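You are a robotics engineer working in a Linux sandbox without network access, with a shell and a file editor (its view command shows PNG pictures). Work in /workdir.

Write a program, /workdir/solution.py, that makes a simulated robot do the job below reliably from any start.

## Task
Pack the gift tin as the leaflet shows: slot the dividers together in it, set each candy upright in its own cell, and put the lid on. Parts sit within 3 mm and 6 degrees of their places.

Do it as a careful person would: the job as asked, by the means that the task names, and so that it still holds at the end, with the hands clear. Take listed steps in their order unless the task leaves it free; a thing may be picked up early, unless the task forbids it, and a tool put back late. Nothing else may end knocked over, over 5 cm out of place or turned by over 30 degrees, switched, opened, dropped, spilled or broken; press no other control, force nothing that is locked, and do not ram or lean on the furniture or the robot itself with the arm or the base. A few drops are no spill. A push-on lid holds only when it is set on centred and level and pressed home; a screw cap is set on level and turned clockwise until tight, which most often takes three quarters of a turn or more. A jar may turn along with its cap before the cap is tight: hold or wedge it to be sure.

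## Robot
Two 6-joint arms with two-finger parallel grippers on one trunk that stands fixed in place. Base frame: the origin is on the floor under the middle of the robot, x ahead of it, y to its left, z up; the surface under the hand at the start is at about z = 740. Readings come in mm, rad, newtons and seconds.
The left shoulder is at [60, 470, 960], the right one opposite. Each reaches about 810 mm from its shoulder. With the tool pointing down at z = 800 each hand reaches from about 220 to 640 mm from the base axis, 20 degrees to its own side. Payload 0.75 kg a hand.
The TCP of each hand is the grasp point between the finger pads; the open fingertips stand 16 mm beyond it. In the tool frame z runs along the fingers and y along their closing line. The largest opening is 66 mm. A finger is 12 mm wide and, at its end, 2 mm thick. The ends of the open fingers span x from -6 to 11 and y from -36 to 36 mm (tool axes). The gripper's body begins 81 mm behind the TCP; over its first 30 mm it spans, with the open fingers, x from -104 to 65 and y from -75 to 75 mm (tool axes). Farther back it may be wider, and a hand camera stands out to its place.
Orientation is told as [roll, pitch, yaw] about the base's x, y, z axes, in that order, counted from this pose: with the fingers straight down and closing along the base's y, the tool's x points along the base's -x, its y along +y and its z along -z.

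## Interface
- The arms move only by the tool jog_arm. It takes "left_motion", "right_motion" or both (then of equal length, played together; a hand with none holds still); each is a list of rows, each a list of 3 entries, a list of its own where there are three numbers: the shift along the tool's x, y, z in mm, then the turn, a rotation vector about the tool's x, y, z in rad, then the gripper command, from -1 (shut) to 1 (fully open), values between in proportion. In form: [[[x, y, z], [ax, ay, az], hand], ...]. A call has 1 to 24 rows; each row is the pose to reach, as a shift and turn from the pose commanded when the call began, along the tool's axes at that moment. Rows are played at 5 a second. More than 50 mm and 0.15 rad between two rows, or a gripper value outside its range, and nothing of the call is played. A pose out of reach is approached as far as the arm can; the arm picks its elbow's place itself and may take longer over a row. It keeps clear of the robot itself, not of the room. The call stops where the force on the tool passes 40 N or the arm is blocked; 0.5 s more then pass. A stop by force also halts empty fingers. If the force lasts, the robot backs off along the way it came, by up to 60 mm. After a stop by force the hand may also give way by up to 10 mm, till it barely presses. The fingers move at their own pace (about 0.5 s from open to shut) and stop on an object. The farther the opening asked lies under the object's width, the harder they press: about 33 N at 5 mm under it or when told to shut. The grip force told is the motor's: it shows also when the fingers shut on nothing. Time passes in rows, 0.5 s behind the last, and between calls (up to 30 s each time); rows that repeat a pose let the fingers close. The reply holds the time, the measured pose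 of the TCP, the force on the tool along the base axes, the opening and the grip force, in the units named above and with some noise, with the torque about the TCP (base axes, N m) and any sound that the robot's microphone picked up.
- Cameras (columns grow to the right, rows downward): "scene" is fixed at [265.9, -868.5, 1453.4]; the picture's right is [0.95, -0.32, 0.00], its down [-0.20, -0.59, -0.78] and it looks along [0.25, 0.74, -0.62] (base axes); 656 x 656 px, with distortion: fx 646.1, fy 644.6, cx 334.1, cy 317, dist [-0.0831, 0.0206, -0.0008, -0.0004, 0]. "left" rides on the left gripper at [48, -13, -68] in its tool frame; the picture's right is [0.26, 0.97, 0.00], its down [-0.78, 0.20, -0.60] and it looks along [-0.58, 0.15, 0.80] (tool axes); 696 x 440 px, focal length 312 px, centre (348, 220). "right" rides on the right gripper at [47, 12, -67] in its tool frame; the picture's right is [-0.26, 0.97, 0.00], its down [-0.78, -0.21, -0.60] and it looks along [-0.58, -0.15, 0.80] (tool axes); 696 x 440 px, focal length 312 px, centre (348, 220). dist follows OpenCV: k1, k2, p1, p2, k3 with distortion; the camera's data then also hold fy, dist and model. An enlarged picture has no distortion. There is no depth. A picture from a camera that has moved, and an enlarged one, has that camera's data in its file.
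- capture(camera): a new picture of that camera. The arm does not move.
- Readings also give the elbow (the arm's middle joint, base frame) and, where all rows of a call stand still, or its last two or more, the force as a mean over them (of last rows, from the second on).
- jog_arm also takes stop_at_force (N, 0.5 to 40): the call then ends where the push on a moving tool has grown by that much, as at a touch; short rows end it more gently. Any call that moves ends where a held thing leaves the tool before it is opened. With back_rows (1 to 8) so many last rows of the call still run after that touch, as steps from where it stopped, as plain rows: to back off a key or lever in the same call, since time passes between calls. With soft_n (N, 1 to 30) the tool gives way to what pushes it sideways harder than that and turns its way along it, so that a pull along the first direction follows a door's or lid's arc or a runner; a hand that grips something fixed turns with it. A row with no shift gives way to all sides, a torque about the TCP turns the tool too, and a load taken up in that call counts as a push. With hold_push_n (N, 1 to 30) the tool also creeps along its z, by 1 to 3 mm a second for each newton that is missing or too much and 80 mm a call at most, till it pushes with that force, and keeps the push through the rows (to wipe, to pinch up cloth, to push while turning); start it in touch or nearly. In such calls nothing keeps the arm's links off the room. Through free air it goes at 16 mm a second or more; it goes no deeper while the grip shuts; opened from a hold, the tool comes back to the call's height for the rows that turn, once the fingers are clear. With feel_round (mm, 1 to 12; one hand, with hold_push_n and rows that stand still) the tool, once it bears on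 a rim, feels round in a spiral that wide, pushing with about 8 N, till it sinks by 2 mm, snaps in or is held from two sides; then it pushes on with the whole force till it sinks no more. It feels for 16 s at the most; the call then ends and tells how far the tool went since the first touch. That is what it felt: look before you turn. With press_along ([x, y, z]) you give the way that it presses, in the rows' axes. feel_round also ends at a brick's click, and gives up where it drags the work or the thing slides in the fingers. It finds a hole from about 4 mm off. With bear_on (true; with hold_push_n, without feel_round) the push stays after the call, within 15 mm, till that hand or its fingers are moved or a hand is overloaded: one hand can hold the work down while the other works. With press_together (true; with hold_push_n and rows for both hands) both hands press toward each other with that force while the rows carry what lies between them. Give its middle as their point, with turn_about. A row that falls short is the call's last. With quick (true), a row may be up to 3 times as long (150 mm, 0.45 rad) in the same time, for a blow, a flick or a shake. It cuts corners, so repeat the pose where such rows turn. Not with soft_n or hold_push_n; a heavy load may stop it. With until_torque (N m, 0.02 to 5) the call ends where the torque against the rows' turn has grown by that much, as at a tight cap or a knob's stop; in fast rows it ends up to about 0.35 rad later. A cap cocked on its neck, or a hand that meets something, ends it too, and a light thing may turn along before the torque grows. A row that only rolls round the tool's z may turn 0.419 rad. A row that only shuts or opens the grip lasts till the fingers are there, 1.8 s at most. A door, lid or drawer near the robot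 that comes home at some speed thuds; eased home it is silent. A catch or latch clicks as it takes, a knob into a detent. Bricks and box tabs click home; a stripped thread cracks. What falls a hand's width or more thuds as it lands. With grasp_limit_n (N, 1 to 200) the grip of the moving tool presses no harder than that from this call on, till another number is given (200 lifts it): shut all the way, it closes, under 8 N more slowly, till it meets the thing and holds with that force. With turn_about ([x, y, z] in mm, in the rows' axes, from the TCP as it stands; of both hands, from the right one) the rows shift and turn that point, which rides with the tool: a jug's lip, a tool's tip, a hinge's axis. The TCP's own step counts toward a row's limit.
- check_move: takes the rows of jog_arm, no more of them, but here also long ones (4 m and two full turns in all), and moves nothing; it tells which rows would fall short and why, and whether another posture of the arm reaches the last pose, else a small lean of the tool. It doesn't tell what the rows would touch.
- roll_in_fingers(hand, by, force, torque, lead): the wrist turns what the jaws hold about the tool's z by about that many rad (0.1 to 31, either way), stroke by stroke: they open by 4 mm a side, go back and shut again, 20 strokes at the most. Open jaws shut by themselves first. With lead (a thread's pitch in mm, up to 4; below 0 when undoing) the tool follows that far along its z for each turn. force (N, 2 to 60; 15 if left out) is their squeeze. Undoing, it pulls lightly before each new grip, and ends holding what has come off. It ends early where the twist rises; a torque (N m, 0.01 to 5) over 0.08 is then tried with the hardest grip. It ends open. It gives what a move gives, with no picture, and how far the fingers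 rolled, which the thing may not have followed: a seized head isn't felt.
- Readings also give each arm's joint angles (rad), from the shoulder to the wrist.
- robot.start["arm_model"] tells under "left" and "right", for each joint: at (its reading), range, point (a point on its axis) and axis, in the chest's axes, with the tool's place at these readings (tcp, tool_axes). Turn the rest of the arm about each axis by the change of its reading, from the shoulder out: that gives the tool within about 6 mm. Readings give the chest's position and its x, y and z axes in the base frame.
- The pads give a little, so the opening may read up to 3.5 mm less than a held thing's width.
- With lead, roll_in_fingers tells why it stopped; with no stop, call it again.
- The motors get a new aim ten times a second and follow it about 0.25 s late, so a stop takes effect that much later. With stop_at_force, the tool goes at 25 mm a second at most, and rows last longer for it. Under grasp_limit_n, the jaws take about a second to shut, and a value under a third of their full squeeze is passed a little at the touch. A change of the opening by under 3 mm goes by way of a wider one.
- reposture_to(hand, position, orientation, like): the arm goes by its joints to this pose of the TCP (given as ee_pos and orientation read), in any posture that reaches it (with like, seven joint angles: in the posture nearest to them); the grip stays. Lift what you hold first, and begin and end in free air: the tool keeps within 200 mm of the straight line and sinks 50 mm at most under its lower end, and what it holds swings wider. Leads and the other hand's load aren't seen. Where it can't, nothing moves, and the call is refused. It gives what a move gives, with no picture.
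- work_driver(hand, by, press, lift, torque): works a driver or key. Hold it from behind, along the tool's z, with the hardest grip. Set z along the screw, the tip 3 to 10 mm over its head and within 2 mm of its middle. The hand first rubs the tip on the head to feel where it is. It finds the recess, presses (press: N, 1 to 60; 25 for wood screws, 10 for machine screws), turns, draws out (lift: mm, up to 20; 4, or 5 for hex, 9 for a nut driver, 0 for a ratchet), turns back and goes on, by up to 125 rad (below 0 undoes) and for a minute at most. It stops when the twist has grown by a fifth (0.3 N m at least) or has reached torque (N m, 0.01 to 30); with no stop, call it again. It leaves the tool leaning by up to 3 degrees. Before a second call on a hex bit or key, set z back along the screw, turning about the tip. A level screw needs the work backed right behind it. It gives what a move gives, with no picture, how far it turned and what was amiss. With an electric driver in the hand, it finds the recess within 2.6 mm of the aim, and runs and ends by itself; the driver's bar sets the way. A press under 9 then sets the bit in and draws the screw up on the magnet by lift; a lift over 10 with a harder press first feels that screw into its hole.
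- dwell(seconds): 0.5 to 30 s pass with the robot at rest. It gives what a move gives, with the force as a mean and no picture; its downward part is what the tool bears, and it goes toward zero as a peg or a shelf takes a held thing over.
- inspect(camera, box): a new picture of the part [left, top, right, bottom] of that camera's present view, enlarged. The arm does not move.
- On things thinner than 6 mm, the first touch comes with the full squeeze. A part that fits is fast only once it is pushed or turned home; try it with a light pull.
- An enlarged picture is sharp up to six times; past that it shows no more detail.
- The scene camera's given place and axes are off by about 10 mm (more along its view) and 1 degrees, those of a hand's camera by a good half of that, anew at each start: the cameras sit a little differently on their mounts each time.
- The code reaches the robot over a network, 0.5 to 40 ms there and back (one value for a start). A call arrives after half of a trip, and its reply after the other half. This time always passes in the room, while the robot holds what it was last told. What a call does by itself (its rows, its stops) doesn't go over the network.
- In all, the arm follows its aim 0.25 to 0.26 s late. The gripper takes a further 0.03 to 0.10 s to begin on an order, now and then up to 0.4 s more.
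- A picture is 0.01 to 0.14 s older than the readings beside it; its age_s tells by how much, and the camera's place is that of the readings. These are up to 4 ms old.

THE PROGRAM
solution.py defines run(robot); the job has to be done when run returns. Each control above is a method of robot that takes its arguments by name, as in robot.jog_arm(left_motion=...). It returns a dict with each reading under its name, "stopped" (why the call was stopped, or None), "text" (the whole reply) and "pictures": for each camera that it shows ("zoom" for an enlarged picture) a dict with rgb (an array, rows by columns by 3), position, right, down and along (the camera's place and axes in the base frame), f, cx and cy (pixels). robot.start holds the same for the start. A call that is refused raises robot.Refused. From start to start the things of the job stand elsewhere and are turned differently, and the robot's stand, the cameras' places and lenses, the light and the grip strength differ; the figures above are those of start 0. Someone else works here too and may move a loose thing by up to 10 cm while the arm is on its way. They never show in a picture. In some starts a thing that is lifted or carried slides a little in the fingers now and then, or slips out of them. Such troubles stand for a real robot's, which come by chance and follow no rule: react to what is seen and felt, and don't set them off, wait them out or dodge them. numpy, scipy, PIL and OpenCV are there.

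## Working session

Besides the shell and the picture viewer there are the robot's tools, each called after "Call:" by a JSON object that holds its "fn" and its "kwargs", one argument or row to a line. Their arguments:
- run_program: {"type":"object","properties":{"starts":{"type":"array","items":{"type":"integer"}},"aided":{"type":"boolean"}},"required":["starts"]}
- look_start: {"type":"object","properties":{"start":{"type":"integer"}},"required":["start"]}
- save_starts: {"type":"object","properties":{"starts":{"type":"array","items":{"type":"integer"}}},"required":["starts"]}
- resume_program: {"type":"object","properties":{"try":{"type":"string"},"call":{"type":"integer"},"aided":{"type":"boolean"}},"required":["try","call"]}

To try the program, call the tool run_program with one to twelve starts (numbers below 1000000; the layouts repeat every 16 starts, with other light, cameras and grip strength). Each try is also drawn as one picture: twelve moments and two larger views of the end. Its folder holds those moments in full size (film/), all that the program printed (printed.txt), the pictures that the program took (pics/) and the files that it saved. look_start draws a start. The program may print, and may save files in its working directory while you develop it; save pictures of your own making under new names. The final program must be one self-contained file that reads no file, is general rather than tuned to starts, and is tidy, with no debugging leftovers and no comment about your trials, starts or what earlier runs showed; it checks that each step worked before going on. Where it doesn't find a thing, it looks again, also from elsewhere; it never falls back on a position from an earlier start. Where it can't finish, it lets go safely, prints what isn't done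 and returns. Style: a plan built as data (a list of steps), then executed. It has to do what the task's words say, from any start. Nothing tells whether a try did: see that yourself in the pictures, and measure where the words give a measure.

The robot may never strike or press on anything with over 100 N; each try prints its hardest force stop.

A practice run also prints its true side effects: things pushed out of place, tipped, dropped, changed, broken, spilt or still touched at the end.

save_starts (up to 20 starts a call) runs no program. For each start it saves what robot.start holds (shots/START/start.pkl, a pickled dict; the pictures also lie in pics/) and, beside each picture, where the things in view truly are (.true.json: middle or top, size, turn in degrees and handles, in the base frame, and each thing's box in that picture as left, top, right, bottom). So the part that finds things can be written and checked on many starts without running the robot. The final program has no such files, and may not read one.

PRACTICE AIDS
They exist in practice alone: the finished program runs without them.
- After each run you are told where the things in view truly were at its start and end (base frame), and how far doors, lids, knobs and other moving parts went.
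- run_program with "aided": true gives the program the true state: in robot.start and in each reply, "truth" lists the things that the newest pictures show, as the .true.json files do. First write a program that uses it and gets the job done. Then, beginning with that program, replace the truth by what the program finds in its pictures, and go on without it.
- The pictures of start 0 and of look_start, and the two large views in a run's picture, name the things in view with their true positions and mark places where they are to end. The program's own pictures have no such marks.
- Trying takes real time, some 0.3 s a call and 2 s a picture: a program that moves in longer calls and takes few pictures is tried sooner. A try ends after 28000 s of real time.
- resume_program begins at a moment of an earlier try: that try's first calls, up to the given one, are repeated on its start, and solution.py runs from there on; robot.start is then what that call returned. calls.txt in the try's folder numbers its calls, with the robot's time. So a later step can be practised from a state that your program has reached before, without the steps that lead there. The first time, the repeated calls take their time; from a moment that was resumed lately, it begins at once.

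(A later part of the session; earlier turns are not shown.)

```bash
cd /workdir; cat src/p3_vision.py src/p4_parts.py
```

```text
# ------------------------------------------------------------------------------------ vision

def camera_pose(picture):
    u, _, vt = np.linalg.svd(np.column_stack([picture[k] for k in ('right', 'down', 'along')]))
    return frame(picture['position'], u @ vt)


def zoom_box(picture, points):
    """Part of a camera's view, of the same shape, that holds these points of its own frame."""
    size = np.array(picture['rgb'].shape[1::-1], float)
    pixels = picture['f'] * points[:, :2] / np.maximum(points[:, 2:], 1)
    pixels = np.clip(pixels + (picture['cx'], picture['cy']), 0, size)
    extent = size * np.clip((np.ptp(pixels, axis=0) / size).max(), 0.2, 1)
    low = np.clip((pixels.min(0) + pixels.max(0) - extent) / 2, 0, size - extent)
    return [int(v) for v in np.r_[low, low + extent]]


def redness(rgb):
    return (rgb[..., 0] - 2 * rgb[..., 1] + rgb[..., 2]) / (rgb.sum(-1) + 30)


def warmth(rgb):
    return (rgb[..., 0] - rgb[..., 1]) / (rgb.sum(-1) + 80)


def yellowness(rgb):
    return (rgb[..., 1] - rgb[..., 2]) / (rgb.sum(-1) + 30)


def darkness(rgb):
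    return -np.log(rgb.sum(-1) + 40)


def ramp(values, low, high):
    """-1 at low, 1 at high."""
    return np.clip(2 * (values - low) / (high - low) - 1, -1, 1)


class View:
    """A picture, the true pose of its camera and a mask of what is not hidden in it."""

    def __init__(self, picture, pose, joints):
        self.rgb = picture['rgb'].astype(np.float32)
        self.pose, self.joints, self.f = pose, joints, float(picture['f'])
        self.centre = np.array([picture['cx'], picture['cy']]) - 0.5
        self.clear = np.pad(np.ones(np.subtract(self.rgb.shape[:2], 4), np.uint8), 2)

    def depth(self, points):
        return (points - self.pose[:3, 3]) @ self.pose[:3, 2]

    def pixels(self, points):
        local = (points - self.pose[:3, 3]) @ self.pose[:3, :3]
        return self.centre + self.f * local[..., :2] / np.maximum(local[..., 2:], 1)

    def colour(self, pixels):
        return cv2.remap(self.rgb, pixels.astype(np.float32), None, cv2.INTER_LINEAR,
                         borderMode=cv2.BORDER_REPLICATE)

    def shows(self, pixels):
        return cv2.remap(self.clear, pixels.astype(np.float32), None, cv2.INTER_NEAREST) > 0

    def hide(self, points, margin):
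        """Mask out the convex body that these points span."""
        points = points[self.depth(points) > 3]
        if len(points) > 2:
            pad = margin * self.f / self.depth(points).max()
            pixels = self.pixels(points)[:, None] + pad * corners((-1, 1), (-1, 1), [0])[:, :2]
            hull = cv2.convexHull(np.clip(pixels, -2e4, 2e4).reshape(-1, 2).astype(np.int32))
            cv2.fillConvexPoly(self.clear, hull, 0)

    def unmasked(self):
        view = copy.copy(self)
        view.clear = np.pad(np.ones(np.subtract(self.rgb.shape[:2], 4), np.uint8), 2)
        return view

    def without(self, parts):
        """The same view with these parts masked out."""
        view = copy.copy(self)
        view.clear = self.clear.copy()
        for part in parts:
            view.hide(apply(part.pose, part.hull()), margin=1.5 if part.packed else 6)
        return view

    def from_above(self, area, z, pitch):
        """The level plane at height z as a map (rows along y), and where it is in sight."""
        x, y = np.meshgrid(*(np.arange(low, high, pitch) for low, high in area))
        pixels = self.pixels(np.dstack([x, y, np.full_like(x, z, float)]))
        return self.colour(pixels), self.shows(pixels)


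def search(views, pattern, area, yaws, pitch):
    """Best pose of a pattern on an area of the table, and its score from -1 to 1.

    A pattern is a list of (height, feature, points, weight): at that height the feature,
    a function of the colour, is expected at these points.
    """
    half = math.ceil(max(norm(points, axis=1).max() for _, _, points, _ in pattern) / pitch)
    wide = [(low - half * pitch, high + half * pitch) for low, high in area]
    maps = {}
    for z, feature in {layer[:2] for layer in pattern}:
        planes = [view.from_above(wide, z, pitch) for view in views]
        total = sum(feature(rgb) * seen for rgb, seen in planes)
        count = sum(seen for _, seen in planes)
        mean = np.where(count > 0, total / np.maximum(count, 1), total.sum() / max(1, count.sum()))
        maps[z, feature] = cv2.GaussianBlur(mean.astype(np.float32), (0, 0), 0.7)
    found = []
    for yaw in yaws:
        kernels = {key: np.zeros((2 * half + 1,) * 2, np.float32) for key in maps}
        for z, feature, points, weight in pattern:
            cells = np.round(points @ spin(2, yaw)[:2, :2].T / pitch).astype(int) + half
            np.add.at(kernels[z, feature], (cells[:, 1], cells[:, 0]), weight / len(cells))
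        score = sum(cv2.matchTemplate(maps[key], kernels[key], cv2.TM_CCORR) for key in maps)
        _, top, _, (i, j) = cv2.minMaxLoc(score)
        found.append((top, area[0][0] + i * pitch, area[1][0] + j * pitch, yaw))
    top, x, y, yaw = max(found)
    return flat(x, y, TABLE, yaw), top / sum(abs(weight) for *_, weight in pattern)


def seek(view, pixels, normals, spans, feature, contrast):
    """Offset along each normal, within its span, at which the feature falls, and whether it does."""
    reach = math.ceil(spans.max())
    t = np.arange(-reach - 3, reach + 3.01, 0.5)
    path = pixels[:, None] + t[None, :, None] * normals[:, None]
    beside = normals[:, None, ::-1] * (1, -1)
    profile = sum(view.colour(path + k * beside) for k in (-1, 0, 1)) / 3
    values, rows = feature(profile), np.arange(len(pixels))
    away = abs(t[6:-6]) / spans[:, None]
    fall = (values[:, 3:-9] - values[:, 9:-3]) * (away <= 1)
    pick = (np.minimum(fall, 3 * contrast) * (1 - 0.5 * away ** 2) + 0.05 * fall).argmax(1)
    window = rows[:, None], pick[:, None] + np.arange(1, 12)
    found = (fall[rows, pick] > contrast) & view.shows(path)[window].all(1)
    near = profile[window]
    level = np.einsum('nkc,nc->nk', near, near[:, 2] - near[:, 8])
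    slope = level[:, :-2] - level[:, 2:]
    peak = slope[:, 1:-1].argmax(1) + 1
    a, b, c = (slope[rows, peak + k] for k in (-1, 0, 1))
    fine = np.clip(0.5 * (a - c) / np.minimum(a - 2 * b + c, -1e-6), -1, 1)
    return t[6:-6][pick] + 0.5 * (peak - 4 + fine), found


def strokes(segments, spacing=4.0):
    """Points, tangents and outward directions along (start, end, outward) segments."""
    rows = []
    for start, end, outward in segments:
        along = np.subtract(end, start)
        for share in np.linspace(0, 1, max(3, int(norm(along) / spacing))):
            rows.append((start + share * along, unit(along), outward))
    return np.array(rows, float).transpose(1, 0, 2)


@dataclass
class Fit:
    pose: np.ndarray
    information: np.ndarray     # about shifts and turns along the pose's own axes
    matched: int                # points of the outline that lie on an edge in the picture
    share: float                # ... as a share of those in sight


def fit(views, guess, outline, spread, reaches):
    """Move a body until its outline lies on the edges in the pictures.

    outline(view, pose) gives points, tangents and outward directions in the body's frame, the
    feature that falls across them and its least step.  spread is the uncertainty of the guess;
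    reaches tell how far, in mm, edges are sought in each round.
    """
    pose, prior = guess, np.diag(1 / np.square(spread))
    for reach in reaches:
        marks = []
        for view in views:
            (points, tangents, outward), feature, contrast = outline(view, pose)
            if len(points) == 0:
                return Fit(pose, np.zeros((6, 6)), 0, 0)
            pixels = view.pixels(apply(pose, points))
            normals = unit(view.pixels(apply(pose, points + tangents)) - pixels)[:, ::-1] * (1, -1)
            side = ((view.pixels(apply(pose, points + outward)) - pixels) * normals).sum(1)
            normals *= np.sign(side)[:, None]
            shown = view.shows(pixels[None])[0]
            spans = np.clip(reach * view.f / np.maximum(view.depth(apply(pose, points)), 1), 2, 60)
            offsets, found = seek(view, pixels, normals, spans, feature, contrast)
            marks.append((view, points, pixels + offsets[:, None] * normals, normals, found, shown, spans / 4))
        found, in_sight, slack = (np.concatenate([m[k] for m in marks]) for k in (4, 5, 6))

        def misses(motion):
            moved = pose @ nudge(motion)
            return np.concatenate([((view.pixels(apply(moved, points)) - edges) * normals).sum(1)
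                                   for view, points, edges, normals, *_ in marks])

        for _ in range(4):
            miss, J = slopes(misses, np.zeros(6), POSE_STEPS)
            weights = found / (1 + (miss / slack) ** 2) ** 2 / (4 * slack) ** 2
            information = J.T @ (J * weights[:, None])
            pull = J.T @ (weights * miss) + prior @ twist(inv(guess) @ pose)
            pose = pose @ nudge(-np.linalg.solve(information + prior, pull))
    matched = int((found & (abs(miss) < 2 * slack)).sum())
    return Fit(pose, information, matched, matched / max(1, in_sight.sum()))


def likeliest(views, poses, shifts, outline, count=1):
    """Those of the shifted poses at which the outline best parts its inside from its outside."""
    scores = np.zeros((len(poses), len(shifts)))
    for (k, pose), view in itertools.product(enumerate(poses), views):
        (points, _, outward), feature, contrast = outline(view, pose)
        if len(points):
            inner, outer = (view.pixels(apply(pose, shifts[:, None] + points + side * outward))
                            for side in (-1.2, 1.2))
            step = feature(view.colour(inner)) - feature(view.colour(outer))
            scores[k] += (np.clip(step / contrast, -3, 3) * view.shows(inner) * view.shows(outer)).sum(1)
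    ranking = np.argsort(-scores.ravel())[:count]
    return [poses[k // len(shifts)] @ frame(shifts[k % len(shifts)]) for k in ranking]


def best(fits):
    return max(fits, key=lambda result: result.matched)


def spread_of(shift, height, tilt, turn):
    return np.array([shift, shift, height, tilt * DEG, tilt * DEG, turn * DEG])


def around(T, reach):
    return [(T[k, 3] - reach, T[k, 3] + reach) for k in (0, 1)]


def ring(half_x, half_y):
    """Points round a rectangle."""
    t = np.linspace(-1, 1, 60)
    return np.vstack([np.column_stack(np.broadcast_arrays(*pair)) for s in (-1, 1)
                      for pair in ((t * half_x, s * half_y), (s * half_x, t * half_y))])


def walls():
    """For each side of a rectangular body: its axis, and a function for an edge along it."""
    for axis, sign in itertools.product((0, 1), (1, -1)):
        def edge(offset, z, half_length, outward, axis=axis, sign=sign):
            order = [axis, 1 - axis, 2]
            return (np.array([sign * offset, -half_length, z])[order],
                    np.array([sign * offset, half_length, z])[order],
                    np.array([sign * outward, 0, 0])[order])
        yield axis, sign, edge


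# ------------------------------------------------------------------------- shapes of the parts

# Each part's frame lies in the middle of its underside, with x along its length.
TIN, TIN_HEIGHT, TIN_WALL, TIN_FLOOR, GUIDE_HEIGHT = (91.0, 83.0), 42.0, 3.0, 3.0, 19.5
LID, LID_HEIGHT, LID_WINDOW, KNOB_TOP = (94.0, 86.0), 14.0, (82.0, 74.0), 38.0
CELL = (176 / 3, 160 / 3)
DIVIDER_LENGTH, DIVIDER_HEIGHT = {'long divider': 174.0, 'short divider': 158.0}, 20.0
RACK, RACK_HEIGHT, RACK_FLOOR = (95.0, 75.0), 14.0, 6.0
RACK_SLOTS = [('long divider', -60), ('short divider', -20), ('long divider', 20), ('short divider', 60)]
TRAY, TRAY_HEIGHT, TRAY_FLOOR = 117.5, 9.0, 4.0
CANDIES = {'praline': 4, 'chocolate': 2, 'divinity': 2, 'truffle': 1}
CANDY_RADIUS, CANDY_HEIGHT, CUP_HEIGHT, CUP_MOUTH = 17.5, 29.5, 18.0, 16.0
PECAN, TRUFFLE = ((12.7, 7.8, 4.1), 1.84), ((15.2, 15.2, 14.0), 2)     # half axes, roundness
LEAFLET_LEAN = 27 * DEG
WORK_AREA = ((230, 800), (-600, 500))


def is_red(rgb):
    return ramp(redness(rgb), 0.04, 0.16)


def is_pale(rgb):
    return ramp(yellowness(rgb), 0.12, 0.0)


def is_golden(rgb):
    return ramp(yellowness(rgb), 0.0, 0.25)


def divider_pattern(kind, y=0):
    sign, half = 1 if kind == 'short divider' else -1, DIVIDER_LENGTH[kind] / 2 - 2
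    along, beyond = np.linspace(-half, half, 170), np.r_[-half - 12:-half - 3, half + 4:half + 13]
    z = TABLE + RACK_FLOOR + DIVIDER_HEIGHT
    return [(z, is_golden, corners(along, (y - 0.6, y + 0.6), [0])[:, :2], sign),
            (z, is_golden, corners(along, (y - 4, y + 4), [0])[:, :2], -0.9 * sign),
            (z, is_golden, corners(beyond, [y], [0])[:, :2], -0.1 * sign)]


TIN_PATTERN = [(TABLE + 8, is_red, ring(89.5, 81.5), 1), (TABLE + 37, is_red, ring(89.5, 81.5), 1),
               (TABLE + 23, is_pale, np.vstack([ring(15, 15), ring(35, 30)]), 0.7)]
LID_PATTERN = [(TABLE + LID_HEIGHT, is_red, ring(88, 80), 1),
               (TABLE + LID_HEIGHT, is_red, np.vstack([ring(72, 64), ring(112, 104)]), -1)]
RACK_PATTERN = [layer for kind, y in RACK_SLOTS for layer in divider_pattern(kind, y)]
TRAY_PATTERN = [(TABLE + 7, is_pale, ring(113, 113), 1), (TABLE + 7, is_pale, ring(126, 126), -1)]
LEAFLET_PATTERN = [(TABLE, is_pale, corners((6, 14), np.arange(-200, 201, 4), [0])[:, :2], 1),
                   (TABLE, is_pale, corners((-6, -14), np.arange(-200, 201, 4), [0])[:, :2], -1)]
FURNITURE = [(LID_PATTERN, WORK_AREA, range(0, 180, 4), 4), (TRAY_PATTERN, WORK_AREA, range(0, 90, 3), 4),
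             (RACK_PATTERN, WORK_AREA, range(0, 360, 3), 3),
             (LEAFLET_PATTERN, ((600, 850), (-400, 300)), range(-20, 21, 2), 4)]


def tin_outline(view, pose):
    """Edges where the red walls meet the table, the white floor or what lies behind them."""
    eye, segments = (inv(pose) @ view.pose)[:3, 3], []
    for axis, sign, edge in walls():
        outer, length = TIN[axis], TIN[1 - axis] - 10
        inner = outer - TIN_WALL
        if sign * eye[axis] < inner - 3:
            segments += [edge(outer, TIN_HEIGHT, length, 1), edge(inner - 0.3, TIN_FLOOR + 1, length, -1)]
        elif sign * eye[axis] > outer + 3:
            segments += [edge(inner, TIN_HEIGHT, length, -1)]
    marks = strokes(segments)
    at_rim = marks[0] + (eye - marks[0]) * (TIN_HEIGHT - marks[0, :, 2:]) / (eye[2] - marks[0, :, 2:])
    open_to_view = (marks[0, :, 2] > TIN_HEIGHT / 2) | (abs(at_rim[:, :2]) < np.subtract(TIN, 4)).all(1)
    return marks[:, open_to_view], redness, 0.05


def fit_fingers(view, tool, width):
    """Where the tool is in its own camera's picture, from the edges of the dark fingers."""
    edges = [((6.1, 3.0, TIP - 2.3), (11.5, 14.2, TIP - 28.6), (1, 0.3, 0)),
             ((3.7, 0.05, TIP), (-2.6, 0, TIP - 0.2), (0, -1, 0.3)),
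             ((-5.3, 0.3, TIP - 3.4), (-23.5, 5.4, TIP - 53.6), (-1, -1, 0))]
    shift = np.array([[0, width / 2, 0], [0, width / 2, 0], [0, 0, 0]])
    marks = strokes([(edge + shift) * (1, sign, 1) for edge in edges for sign in (1, -1)], 1.5)
    view = view.unmasked()

    def outline(*_):
        return marks, darkness, 0.4

    guesses = likeliest([view], [tool], corners(*[np.arange(-20, 21, 2.0)] * 3), outline, 3)
    return best(fit([view], guess, outline, spread_of(6, 6, 1, 1), (3, 2, 1, 0.6)) for guess in guesses)


def lid_outline(view, pose):
    """Edges of the red frame: round the outside, and along the window."""
    eye, segments = (inv(pose) @ view.pose)[:3, 3], []
    for axis, sign, edge in walls():
        near = sign * eye[axis] > LID[axis]
        segments += [edge(LID[axis], 0 if near else LID_HEIGHT - 1.5, LID[1 - axis] - 12, 1),
                     edge(LID_WINDOW[axis], LID_HEIGHT, LID_WINDOW[1 - axis] - 5, -1)]
    return strokes(segments), redness, 0.06


def divider_outline(kind):
    """The top edge of a divider, which is brighter and whiter or more golden than all round it."""
    half, sign = DIVIDER_LENGTH[kind] / 2, 1 if kind == 'short divider' else -1
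    sides = [((8 - half, y, DIVIDER_HEIGHT), (half - 8, y, DIVIDER_HEIGHT), (0, y, 0)) for y in (1, -1)]
    ends = [((x * half, -0.3, DIVIDER_HEIGHT), (x * half, 0.3, DIVIDER_HEIGHT), (x, 0, 0)) for x in (1, -1)]
    marks = np.concatenate([strokes(sides), strokes(ends, 0.1)], 1)

    def feature(rgb):
        return np.log(rgb[..., 1] + 20) + 3 * sign * (yellowness(rgb) - np.minimum(redness(rgb), 0.05))

    return lambda *_: (marks, feature, 0.08)


def fit_divider(views, guess, kind, reach, height):
    """A divider within reach mm of the guess, whose height is known to that many mm."""
    steps, outline = np.arange(-reach, reach + 0.1), divider_outline(kind)
    turns = [guess @ flat(0, 0, 0, yaw * DEG) for yaw in np.arange(-reach, reach + 0.1) / 2]
    rough = likeliest(views, turns, corners(steps, steps, [0]), outline)
    return fit(views, rough[0], outline, spread_of(3, height, 0.1, 2), (3, 2, 1.2, 0.8))


def candy_outline(kind):
    """Silhouette of the pecan on a candy, or of as much of the truffle as its cup shows."""
    axes, power = TRUFFLE if kind == 'truffle' else PECAN
    middle = np.array([0, 0, CANDY_HEIGHT - axes[2]])
    feature, contrast = {'truffle': (redness, 0.12), 'chocolate': (warmth, 0.03)}.get(kind, (redness, 0.035))

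    def outline(view, pose):
        eye = (inv(pose) @ view.pose)[:3, 3]
        sight = unit(eye - middle)
        across, angles = unit(np.cross(sight, (1, 0.01, 0))), np.arange(0, 360, 6)[:, None] * DEG
        normals = np.cos(angles) * across + np.sin(angles) * np.cross(sight, across)
        spokes = normals * axes / norm(normals * axes, power, axis=1, keepdims=True)
        points = middle + axes * np.sign(spokes) * abs(spokes) ** (power - 1)
        at_rim = points + (eye - points) * (CUP_HEIGHT - points[:, 2:]) / (eye[2] - points[:, 2:])
        beyond = norm(at_rim[:, :2], axis=1) / CUP_MOUTH
        hidden = (points[:, 2] < CUP_HEIGHT) & (beyond > 1)
        at_rim[:, :2] /= beyond[:, None]
        points[hidden] = at_rim[hidden]
        return np.array([points, np.cross(sight, normals), normals]), feature, contrast
    return outline


def candy_kind(view, pose):
    """The sort of a candy, by the colour of its top and of the dome on both sides of it."""
    top, dome = (view.pixels(apply(pose, spots))[None] for spots in
                 (corners((-6, -3, 0, 3, 6), (-3, 3), [28]), corners((-6, -3, 0, 3, 6), (-11, 11), [22])))
    hidden = ~view.shows(dome)[0]
    top, dome = np.median(view.colour(top)[0], 0), view.colour(dome)[0]
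    if redness(top) > 0.33:
        return 'truffle'
    dome = dome if hidden.all() else dome[~hidden]
    dim, bright = np.percentile(dome.sum(1), (25, 75)) / top.sum()
    if dim < 0.85 and bright < 1.5:
        return 'chocolate'
    return 'praline' if np.median(yellowness(dome[dome.sum(1) >= np.median(dome.sum(1))])) > 0.1 else 'divinity'


def fit_candy(views, guess, kind, reach, turn):
    """A candy that stands within reach mm and turn degrees of the guess."""
    steps, outline = np.arange(-reach, reach + 0.1, 1.5), candy_outline(kind)
    turns = [0] if kind == 'truffle' else np.arange(-turn, turn + 1, 15) * DEG
    rough = likeliest(views, [guess @ flat(0, 0, 0, yaw) for yaw in turns], corners(steps, steps, [0]), outline)
    return fit(views, rough[0], outline, spread_of(3, 0.1, 0.1, 15), (2.5, 1.5, 1))


def red_spots(view, area):
    """Places of red or pecan-brown spots, the size of a candy's top."""
    pitch = 1.5
    area = [(low - 30, high + 30) for low, high in area]
    rgb, seen = view.from_above(area, TABLE + 27, pitch)
    red = np.minimum(redness(rgb), 0.25)
    core = cv2.GaussianBlur(red, (0, 0), 3.5 / pitch)
    halo = cv2.circle(np.zeros((33, 33), np.uint8), (16, 16), 15, 1, 2)
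    contrast = (core - cv2.dilate(core * seen, halo)) * cv2.erode(seen.astype(np.uint8), np.ones((15, 15)))
    peaks = (contrast > 0.045) & (contrast == cv2.dilate(contrast, np.ones((21, 21))))
    return [(area[0][0] + i * pitch, area[1][0] + j * pitch) for j, i in np.argwhere(peaks)]
```

```bash
cd /workdir; cat src/p5_calibration.py src/p6_world.py src/p6z_planner.py dev_run.py dbg.py build.py notes.sh fits.py sub.py
```

```text
# ------------------------------------------------------------------------------- calibration

def whitener(information, floor):
    """Matrix that turns the error of a measured pose into standard deviations."""
    covariance = inv(information + np.diag([1e-6] * 3 + [1e-2] * 3)) + np.diag(np.square(floor))
    return np.linalg.cholesky(inv(covariance)).T


class Calibration:
    """Least-squares fit of both arms' errors to their pictures of the tin and their fingers."""

    def __init__(self, arms):
        self.arms = arms
        self.places = []        # x, y and yaw of every place at which the tin was seen
        self.sightings = []     # (arm, place or None, function that gives the misfit)
        self.covariance = np.diag(np.tile(CALIBRATION_SPREAD, len(arms)) ** 2)

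    def columns(self, arm):
        size = len(CALIBRATION_SPREAD)
        return np.arange(size) + size * self.arms.index(arm)

    def add_fingers(self, arm, view, seen):
        camera = inv(seen.pose) @ view.pose
        weigh = whitener(seen.information, spread_of(0.2, 0.2, 0.1, 0.1))
        self.sightings.append((arm, None, lambda x: weigh @ twist(camera @ inv(arm.camera_mount(x)))))
        self.solve()

    def add_tin(self, arm, view, seen):
        """Learn from a picture of the tin, at its last place or at a new one; returns that place."""
        q, tin = view.joints, inv(view.pose) @ seen.pose
        weigh = whitener(seen.information, spread_of(0.3, 0.3, 0.1, 0.1))

        def misfit(x):
            error = inv(arm.camera_at(q, x[:-3]) @ tin) @ flat(x[-3], x[-2], TABLE, x[-1])
            return weigh @ twist(error if error[0, 0] > 0 else HALF_TURN @ error)

        if not self.places or self.surprise(arm, misfit) > 7:
            self.places.append(np.array([*seen.pose[:2, 3], yaw_of(seen.pose)]))
        self.sightings.append((arm, len(self.places) - 1, misfit))
        self.solve()
        x, y, yaw = self.places[-1]
        return flat(x, y, TABLE, yaw)

    def surprise(self, arm, misfit):
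        """By how many standard deviations a sighting misses the last place of the tin."""
        used = np.r_[self.columns(arm), -3, -2, -1]
        error, J = slopes(misfit, np.r_[arm.calibration, self.places[-1]], [1e-5] * len(used))
        return math.sqrt(error @ inv(np.eye(6) + J @ self.covariance[np.ix_(used, used)] @ J.T) @ error)

    def solve(self, rounds=3):
        known = len(self.arms) * len(CALIBRATION_SPREAD)
        x = np.concatenate([arm.calibration for arm in self.arms] + self.places)
        spread = np.r_[np.tile(CALIBRATION_SPREAD, len(self.arms)), [300, 300, 1] * len(self.places)]
        for _ in range(rounds):
            normal, pull = np.diag(spread ** -2.0), x / spread ** 2 * (np.arange(len(x)) < known)
            for arm, place, misfit in self.sightings:
                used = self.columns(arm)
                if place is not None:
                    used = np.r_[used, known + 3 * place + np.arange(3)]
                error, J = slopes(misfit, x[used], spread[used] * 1e-4)
                weight = 1 / math.sqrt(1 + error @ error / 12)
                normal[np.ix_(used, used)] += weight * J.T @ J
                pull[used] += weight * J.T @ error
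            x = x - np.linalg.solve(normal, pull)
        for arm in self.arms:
            arm.calibration = x[self.columns(arm)]
        self.places, self.covariance = list(x[known:].reshape(-1, 3)), inv(normal)

    def doubt(self, arm, T, tin):
        """How much a picture of the tin from this tool pose would teach."""
        q, used = arm.joints(T), self.columns(arm)
        seen = inv(tin) @ arm.camera_at(q)
        _, J = slopes(lambda x: twist(seen @ inv(arm.camera_at(q, x)) @ tin),
                      arm.calibration, CALIBRATION_SPREAD * 1e-4)
        J = J / spread_of(0.4, 0.6, 0.2, 0.15)[:, None]
        return np.linalg.slogdet(np.eye(6) + J @ self.covariance[np.ix_(used, used)] @ J.T)[1]


# --------------------------------------------------------------------- clearances and grips

# The upright prisms that make up each thing: half length, half width, corner radius, top, wall.
SOLID = 999.0
SHAPES = {
    'tin': [(*TIN, 0, TIN_HEIGHT, TIN_WALL), (*TIN, 0, TIN_FLOOR, SOLID)],
    'lid': [(*LID, 0, LID_HEIGHT, SOLID), (11, 11, 11, KNOB_TOP, SOLID)],
    'rack': [(*RACK, 0, RACK_HEIGHT, SOLID)],
    'tray': [(TRAY, TRAY, 0, TRAY_HEIGHT, 6), (TRAY, TRAY, 0, TRAY_FLOOR, SOLID)],
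    'leaflet': [(50, 260, 0, 310, SOLID)],
    **{kind: [(length / 2, 1, 0, DIVIDER_HEIGHT, SOLID)] for kind, length in DIVIDER_LENGTH.items()},
    **{kind: [(*[CANDY_RADIUS] * 3, CUP_HEIGHT, SOLID), (14, 14, 14, CANDY_HEIGHT, SOLID)]
       for kind in CANDIES},
}


@dataclass(frozen=True)
class Handling:
    """How a kind of part is held."""
    sites: tuple        # points to pinch, each with the heading of the hand in degrees
    depth: float        # how far the fingertips reach past that point
    leans: tuple
    width: float        # of the part between the pads
    approach: float     # opening on the way down to it
    release: float      # opening to let it go
    squeeze: float      # N
    hover: float        # how far over the grip the fingers are clear of it


def all_round(height):
    return tuple(((0, 0, height), heading) for heading in range(0, 360, 10))


WALL_SITES = tuple(((x * (TIN[0] - 1.5), y * (TIN[1] - 1.5), TIN_HEIGHT - 10), 90 * abs(x) + turn)
                   for x, y in ((1, 0), (-1, 0), (0, 1), (0, -1)) for turn in (0, 180))
EDGE_SITES = tuple(((0, 0, DIVIDER_HEIGHT - 4), heading) for heading in (0, 180))
HANDLING = {
    'tin': Handling(WALL_SITES, 12, range(-20, 31, 10), TIN_WALL, 30, 24, 200, 36),
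    'lid': Handling(all_round(KNOB_TOP - 7), 9, range(0, 36, 5), 22, 44, 40, 200, 30),
    **{kind: Handling(EDGE_SITES, 5, range(-20, 26, 5), 2, 16, 12, 200, 24) for kind in DIVIDER_LENGTH},
    **{kind: Handling(all_round(17), 4.5, (*range(-20, 41, 10), 45, 50, 55), 31, 48, 38, 20, 32) for kind in CANDIES},
}


@dataclass(eq=False)
class Part:
    kind: str
    pose: np.ndarray
    place: np.ndarray = None    # where it belongs in the tin's frame, once it is there

    @property
    def packed(self):
        return self.place is not None

    def hull(self):
        """Points on the edges of the part, in its own frame."""
        rings = []
        for half_x, half_y, radius, top, _ in SHAPES[self.kind]:
            outline = radius * unit(ring(1, 1)[::15]) if radius else ring(half_x, half_y)[::5]
            outline = np.vstack([outline, -outline])
            rings += [np.column_stack([outline, np.full(len(outline), z)]) for z in (0, top)]
        return np.vstack(rings)

    def margin(self, points, prism=0):
        """Horizontal distance of points from the part's outline, below zero inside it."""
        half_x, half_y, radius, *_ = SHAPES[self.kind][prism]
        local = abs((points - self.pose[:3, 3]) @ self.pose[:3, :2]) + radius
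        return outside(local[..., 0] - half_x, local[..., 1] - half_y) - radius

    def distance(self, points):
        heights, distances = (points - self.pose[:3, 3]) @ self.pose[:3, 2], []
        for prism, (*_, top, wall) in enumerate(SHAPES[self.kind]):
            side = self.margin(points, prism)
            distances.append(outside(np.maximum(side, -side - wall), heights - top))
        return np.min(distances, 0)

    def grips(self):
        """Tool poses, in the part's frame, at which it can be held."""
        handling = HANDLING[self.kind]
        return [frame(site, pointing_down(heading * DEG, lean * DEG)) @ frame((0, 0, handling.depth - TIP))
                for site, heading in handling.sites for lean in handling.leans]


def centred(grip, kind):
    """The grip as it is once the pads have drawn the part into their middle."""
    part = inv(grip)
    if kind in DIVIDER_LENGTH:
        normal = part[:3, 1] * np.sign(part[1, 1])
        part[:3, :3] = rotv(np.cross(normal, (0, 1, 0))) @ part[:3, :3]
    if kind != 'tin':
        part[1, 3] -= apply(part, HANDLING[kind].sites[0][0])[1]
    return inv(part)


def upright(T, grip):
    """The tool pose, turned about the wrist till the held part is level."""
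    axes = (levelled(T @ inv(grip)) @ grip)[:3, :3]
    return frame(T[:3, 3] + HAND * (axes[:, 2] - T[:3, 2]), axes)


def outside(a, b):
    """Signed distance from the corner of the region where both a and b are negative."""
    return np.hypot(np.maximum(a, 0), np.maximum(b, 0)) + np.minimum(np.maximum(a, b), 0)


def clearance(points, parts):
    """Least distance of a set of points from the table and the parts, up to 30 mm."""
    points = points[points[:, 2] < TABLE + 300]
    low, high = points.min(0, initial=1e4), points.max(0, initial=-1e4)
    least = min(30, low[2] - TABLE)
    for part in parts:
        size = math.hypot(*SHAPES[part.kind][0][:2]) + 30
        if (low[:2] - size < part.pose[:2, 3]).all() and (part.pose[:2, 3] < high[:2] + size).all():
            least = min(least, part.distance(points).min())
    return least


def standing(pose, parts):
    """The pose at the height of what a candy there stands on."""
    for part in parts:
        floor = {'tray': TRAY_FLOOR, 'tin': TIN_FLOOR}.get(part.kind)
        if floor and part.margin(pose[:3, 3]) < 0:
            return levelled(pose, TABLE + floor)
    return levelled(pose, TABLE)


def find_candies(views, area, others):
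    """The upright candies in an area, each measured in the nearest view that shows it well."""
    views = [view.without(p for p in others if p.kind in ('tin', 'lid', 'leaflet')) for view in views]
    spots = [(norm(view.pose[:3, 3] - (x, y, TABLE)), flat(x, y, TABLE), view)
             for view in views for x, y in red_spots(view, area)]
    found = []
    for distance, spot, view in sorted(spots, key=lambda entry: entry[0]):
        if distance > 480 or any(apart(spot, part.pose) < 31 for part in found):
            continue
        fits = {kind: fit_candy([view], standing(spot, others), kind, 6, 90)
                for kind in ('praline', 'chocolate', 'truffle')}
        kind = candy_kind(view, best(fits.values()).pose)
        seen = fits.get(kind, fits['praline'])
        if seen.matched > 28 and clearance(raised(seen.pose, 25)[None, :3, 3], others) > 12:
            found.append(Part(kind, levelled(seen.pose)))
    return found


# ---------------------------------------------------------------------------------- planning

@dataclass
class Transfer:
    score: float
    arm: Arm
    part: Part
    grip: np.ndarray
    goal: np.ndarray
    place: np.ndarray = None    # the goal in the tin's frame, for parts that are packed


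def ease(arm, T, opening, others, least_room):
    """How well a hand can work at a pose, by its room and its reach; -inf where it can't."""
    slack = min(arm.slack(T), arm.slack(raised(T, 60)))
    room = clearance(apply(T, hand_points(opening)), others) if slack > 0.035 else -math.inf
    if room < least_room:
        return -math.inf
    return min(room, 4) + 12 * min(slack, 0.3) + 4 * min(arm.joints(T)[2], 1.1) - 6 * T[2, 2]


def approach_opening(part):
    handling = HANDLING[part.kind]
    return handling.release + 2 if part.packed else handling.approach


def turned(kind, goal):
    """All poses that come to the same for this kind of part."""
    return [goal @ flat(0, 0, 0, yaw * DEG) for yaw in range(0, 360, 30 if kind == 'truffle' else 180)]


def plan_transfer(arms, part, goals, parts):
    """The easiest way to take a part to one of the goals in a single grip, or None."""
    others, handling = [other for other in parts if other is not part], HANDLING[part.kind]
    chosen = None
    for arm, grip in itertools.product(arms, part.grips()):
        picking = ease(arm, part.pose @ grip, approach_opening(part), others, -1.5 if part.packed else 1)
        for goal in goals if picking > -math.inf else ():
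            score = picking + 1.5 * ease(arm, goal @ grip, handling.release, others, -0.2)
            if score > (chosen.score if chosen else -math.inf):
                chosen = Transfer(score, arm, part, grip, goal)
    return chosen


def strain(arm, pose, easy):
    """By how much a place lies beyond an arm's easy reach."""
    return max(0, apart(arm.base, pose) - easy)


def free_spots(candy, parts, picker, placer):
    """Free places for a candy among the other things, the handiest for the two arms first."""
    others = [other for other in parts if other is not candy]
    loose = np.float32([part.pose[:2, 3] for part in parts if part.kind != 'leaflet'])
    covered, spots = cv2.convexHull(loose), []
    for x, y in itertools.product(range(290, 620, 20), range(-420, 300, 20)):
        spot = standing(flat(x, y, TABLE), others)
        room = min(abs(part.margin(spot[:3, 3])) if part.kind == 'tray' else part.margin(spot[:3, 3])
                   for part in others)
        if room > 40 and cv2.pointPolygonTest(covered, (x, y), True) > -10:
            cost = strain(picker, spot, 560) + strain(placer, spot, 500) + 0.1 * apart(spot, candy.pose)
            spots.append((cost - min(room, 60), spot))
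    return [spot for _, spot in sorted(spots, key=lambda entry: entry[0])]


def plan_restaging(arms, candy, goals, parts):
    """A transfer of a candy to a free place from which it can go on to one of the goals."""
    routes = [free_spots(candy, parts, picker, placer) for picker in arms[::-1] for placer in arms[::-1]]
    others = [other for other in parts if other is not candy]
    for rank, spots in itertools.product(range(0, 12, 3), routes):
        if rank < len(spots):
            yaws = [spots[rank] @ flat(0, 0, 0, yaw * DEG) for yaw in range(0, 360, 60)]
            first = plan_transfer(arms, candy, yaws, parts)
            if first and (not goals or plan_transfer(arms, Part(candy.kind, first.goal), goals, others)):
                return first
    return None


def in_the_way(station, parts):
    """The loose candies that stand where the tin is to go."""
    return [part for part in parts if part.kind in CANDIES and not part.packed
            and Part('tin', station).margin(part.pose[:3, 3]) < CANDY_RADIUS + 14]


def stations(tin, arms, parts):
    """Places at which both arms can work in the tin, the handiest first."""
    fixed, hull = [p for p in parts if p is not tin and p.kind not in CANDIES], tin.hull()
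    rated = [(sum(strain(arm, tin.pose, 560) for arm in arms) - 25, tin.pose)]
    for x, y, turn in itertools.product(range(340, 481, 10), range(-90, 91, 10), range(-30, 31, 10)):
        pose = flat(x, y, TABLE, yaw_of(tin.pose) + turn * DEG)
        points = apply(pose, hull)
        if points[:, 0].min() > WORK_AREA[0][0] + 20 and min(p.margin(points).min() for p in fixed) > 14:
            cost = sum(strain(arm, pose, 560) for arm in arms) + 8 * len(in_the_way(pose, parts))
            rated.append((cost + 0.03 * apart(pose, tin.pose) + 0.15 * abs(turn), pose))
    return [pose for _, pose in sorted(rated, key=lambda entry: entry[0])]


# ---- development hooks
_LOGS=[]
def LOG(*a):
    _LOGS.append(' '.join([f'[{REC.n}]']+[str(round(x,2) if isinstance(x,float) else x) for x in a]))
def SETTLE(w,e,f=''): _LOGS.append(f'[{REC.n}] ~{w} {e*(1,1,1,57,57,57)} {f}')
def FIT(w,s,g): LOG('   fit',w,s.matched,round(s.share,2),twist(inv(g)@s.pose)*(1,1,1,57,57,57))
def truth_report(P,kind=''):
    T=REC.truth or []
    tin=[t for t in T if t['name']=='gift tin']
    if not tin: return
    F=flat(*tin[0]['centre'][:2],TABLE,tin[0]['yaw']*DEG); out=[]
    if (inv(F)@P.tin.pose)[0,0]<0: F=F@HALF_TURN
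    for t in T:
        p=apply(inv(F),t['centre'])
        if t is not tin[0] and abs(p[0])<95 and abs(p[1])<90 and kind in t['name']:
            c=np.array(CELL)/(2 if 'divider' in t['name'] else 1); k=np.round(p[:2]/c); e=p[:2]-k*c
            out.append('%s%s(%.1f %.1f z%.0f y%.0f t%.0f)'%(t['name'].split()[-1 if 'pecan' in t['name'] else 0][:4],k.astype(int),*e,p[2],(t['yaw']-tin[0]['yaw']+45)%180-45,t.get('tilt',0)))
    LOG('TRUE',*out)
def HOOK(what,P,t=None):
    if what=='packed': truth_report(P,t.part.kind)
def ENDS(P,w):
    h=P.held; a=h.arm; half=DIVIDER_LENGTH[h.part.kind]/2
    e=twist(inv(h.goal)@a.tool@inv(h.grip)); LOG('  ',w,'ends %.1f %.1f along %.1f z %.1f F %.1f'%(e[1]+half*e[5],e[1]-half*e[5],e[0],e[2]+TIN_FLOOR,a.load))
def run(robot):
    P=Packer(robot); fails=0
    try:
        for i,(action,*arguments) in enumerate(PLAN):
            if i not in STEPS: continue
            LOG('==',action,*arguments)
            while True:
                try: getattr(P,action)(*arguments); break
                except Trouble as t:
                    LOG('TROUBLE!',t); fails+=1
                    if fails>FAILS: raise
                    P.recover()
    finally:
        truth_report(P)
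        open('notes.txt','w').write('\n'.join(_LOGS)+'\n')
STEPS=range(99); FAILS=2
# ---- development harness: records all replies so that a try can be replayed offline
import pickle as _pickle, time as _time, traceback as _tb
np.set_printoptions(precision=2,suppress=True,linewidth=170)
class _Rec:
    def __init__(s,robot):
        s.r=robot; s.start=robot.start; s.Refused=robot.Refused; s.log=[('start',{},s.strip(robot.start))]; s.truth=robot.start.get('truth'); s.n=0
    def strip(s,r):
        r=dict(r)
        if 'pictures' in r: r['pictures']={k:{a:b for a,b in p.items() if a!='rgb'} for k,p in r['pictures'].items()}
        return r
    def __getattr__(s,name):
        def call(**k):
            r=getattr(s.r,name)(**k); s.n+=1; s.log.append((name,k,s.strip(r)))
            if r.get('truth'): s.truth=r['truth']
            return r
        return call
_run=run
def run(robot):
    global REC
    REC=_Rec(robot); t=_time.process_time()
    try: _run(REC)
    except Exception: print(_tb.format_exc()[-420:])
    finally:
        if type(robot).__name__!='Fake': _pickle.dump(REC.log,open('log.pkl','wb'))
        print('calls',REC.n,'pics',sum(n in('capture','inspect') for n,_,_ in REC.log),'cpu',round(_time.process_time()-t))
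import sys,glob,os
os.chdir('/workdir')
src=''.join(open(f).read() for f in sorted(glob.glob('src/p*.py')))
open('clean.py','w').write(src.rstrip()+'\n')
tail=''.join(open(f).read()+'\n' for f in sys.argv[1:])
open('solution.py','w').write(src.rstrip()+'\n'+('\n\n'+tail if tail else ''))
#!/bin/bash
# notes.sh RUNPREFIX [from-pattern]
for d in /workdir/runs/$1*; do echo "## $(basename $d)"; grep -v '~' $d/notes.txt | sed -n "/${2:-.}/,\$p" | sed 's/  */ /g'; done
"""replay a run with the present solution.py; collect all fits. usage: fits.py RUN call,call,... [cols]"""
import sys,os,importlib.util,io,contextlib; sys.path.insert(0,'/workdir')
import numpy as np,cv2
from replay import *
from dev import mont
def load(path='/workdir/solution.py'):
    sp=importlib.util.spec_from_file_location('S',path); S=importlib.util.module_from_spec(sp); sys.modules['S']=S; sp.loader.exec_module(S); return S
def replay(d,S=None,stop=10**9):
    S=S or load(); F=[]; of=S.fit; fk=Fake(os.path.abspath(d),stop)
    def fit(views,g,o,*a,**k):
        r=of(views,g,o,*a,**k); F.append((fk.i,views,g,o,a,r)); return r
    S.fit=fit; cwd=os.getcwd(); os.chdir('/workdir/tmp')
    try:
        with contextlib.redirect_stdout(io.StringIO()): S.run(fk)
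    except Done: pass
    os.chdir(cwd); S.fit=of
    return S,F
def show(S,v,o,pose,reach=1):
    im=v.rgb.copy(); im[v.clear==0]=im[v.clear==0]*.85+(0,0,30); im=np.clip(im,0,255).astype(np.uint8)
    (p,t,out),f,c=o(v,pose); px=v.pixels(S.apply(pose,p)); n=S.unit(v.pixels(S.apply(pose,p+t))-px)[:,::-1]*(1,-1)
    n*=np.sign(((v.pixels(S.apply(pose,p+out))-px)*n).sum(1))[:,None]
    span=np.clip(reach*v.f/np.maximum(v.depth(S.apply(pose,p)),1),2,60); off,found=S.seek(v,px,n,span,f,c); ok=found&(abs(off)<span/2)
    for u,a,b in zip(px,ok,found):
        if abs(u).max()<3000: cv2.circle(im,tuple(np.round(u*8).astype(int).tolist()),8,(0,255,0) if a else (255,255,0) if b else (0,80,255),-1,cv2.LINE_AA,3)
    return im
if __name__=='__main__':
    ims=[]
    for d,calls in zip(sys.argv[1::2],sys.argv[2::2]):
        calls=[int(c) for c in calls.split(',')]; S,F=replay(glob.glob(f'/workdir/runs/{d}')[0],stop=max(calls)+2)
        for c in calls:
            fs=[f for f in F if f[0]==c]
            if not fs: print('no fit at',c); continue
            i,views,g,o,a,r=fs[-1]; ims.append(show(S,views[-1],o,r.pose,a[-1][-1] if a else 1)); print(c,r.matched,round(r.share,2))
    mont(ims,min(2,len(ims)))
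def sub(f,a,b):
    f='/workdir/src/'+f; s=open(f).read(); assert s.count(a)>=1,(f,a); open(f,'w').write(s.replace(a,b))
def cut(f,a,b,new):
    f='/workdir/src/'+f; s=open(f).read(); i=s.index(a); j=s.index(b,i) if b else len(s); open(f,'w').write(s[:i]+new+s[j:])
```

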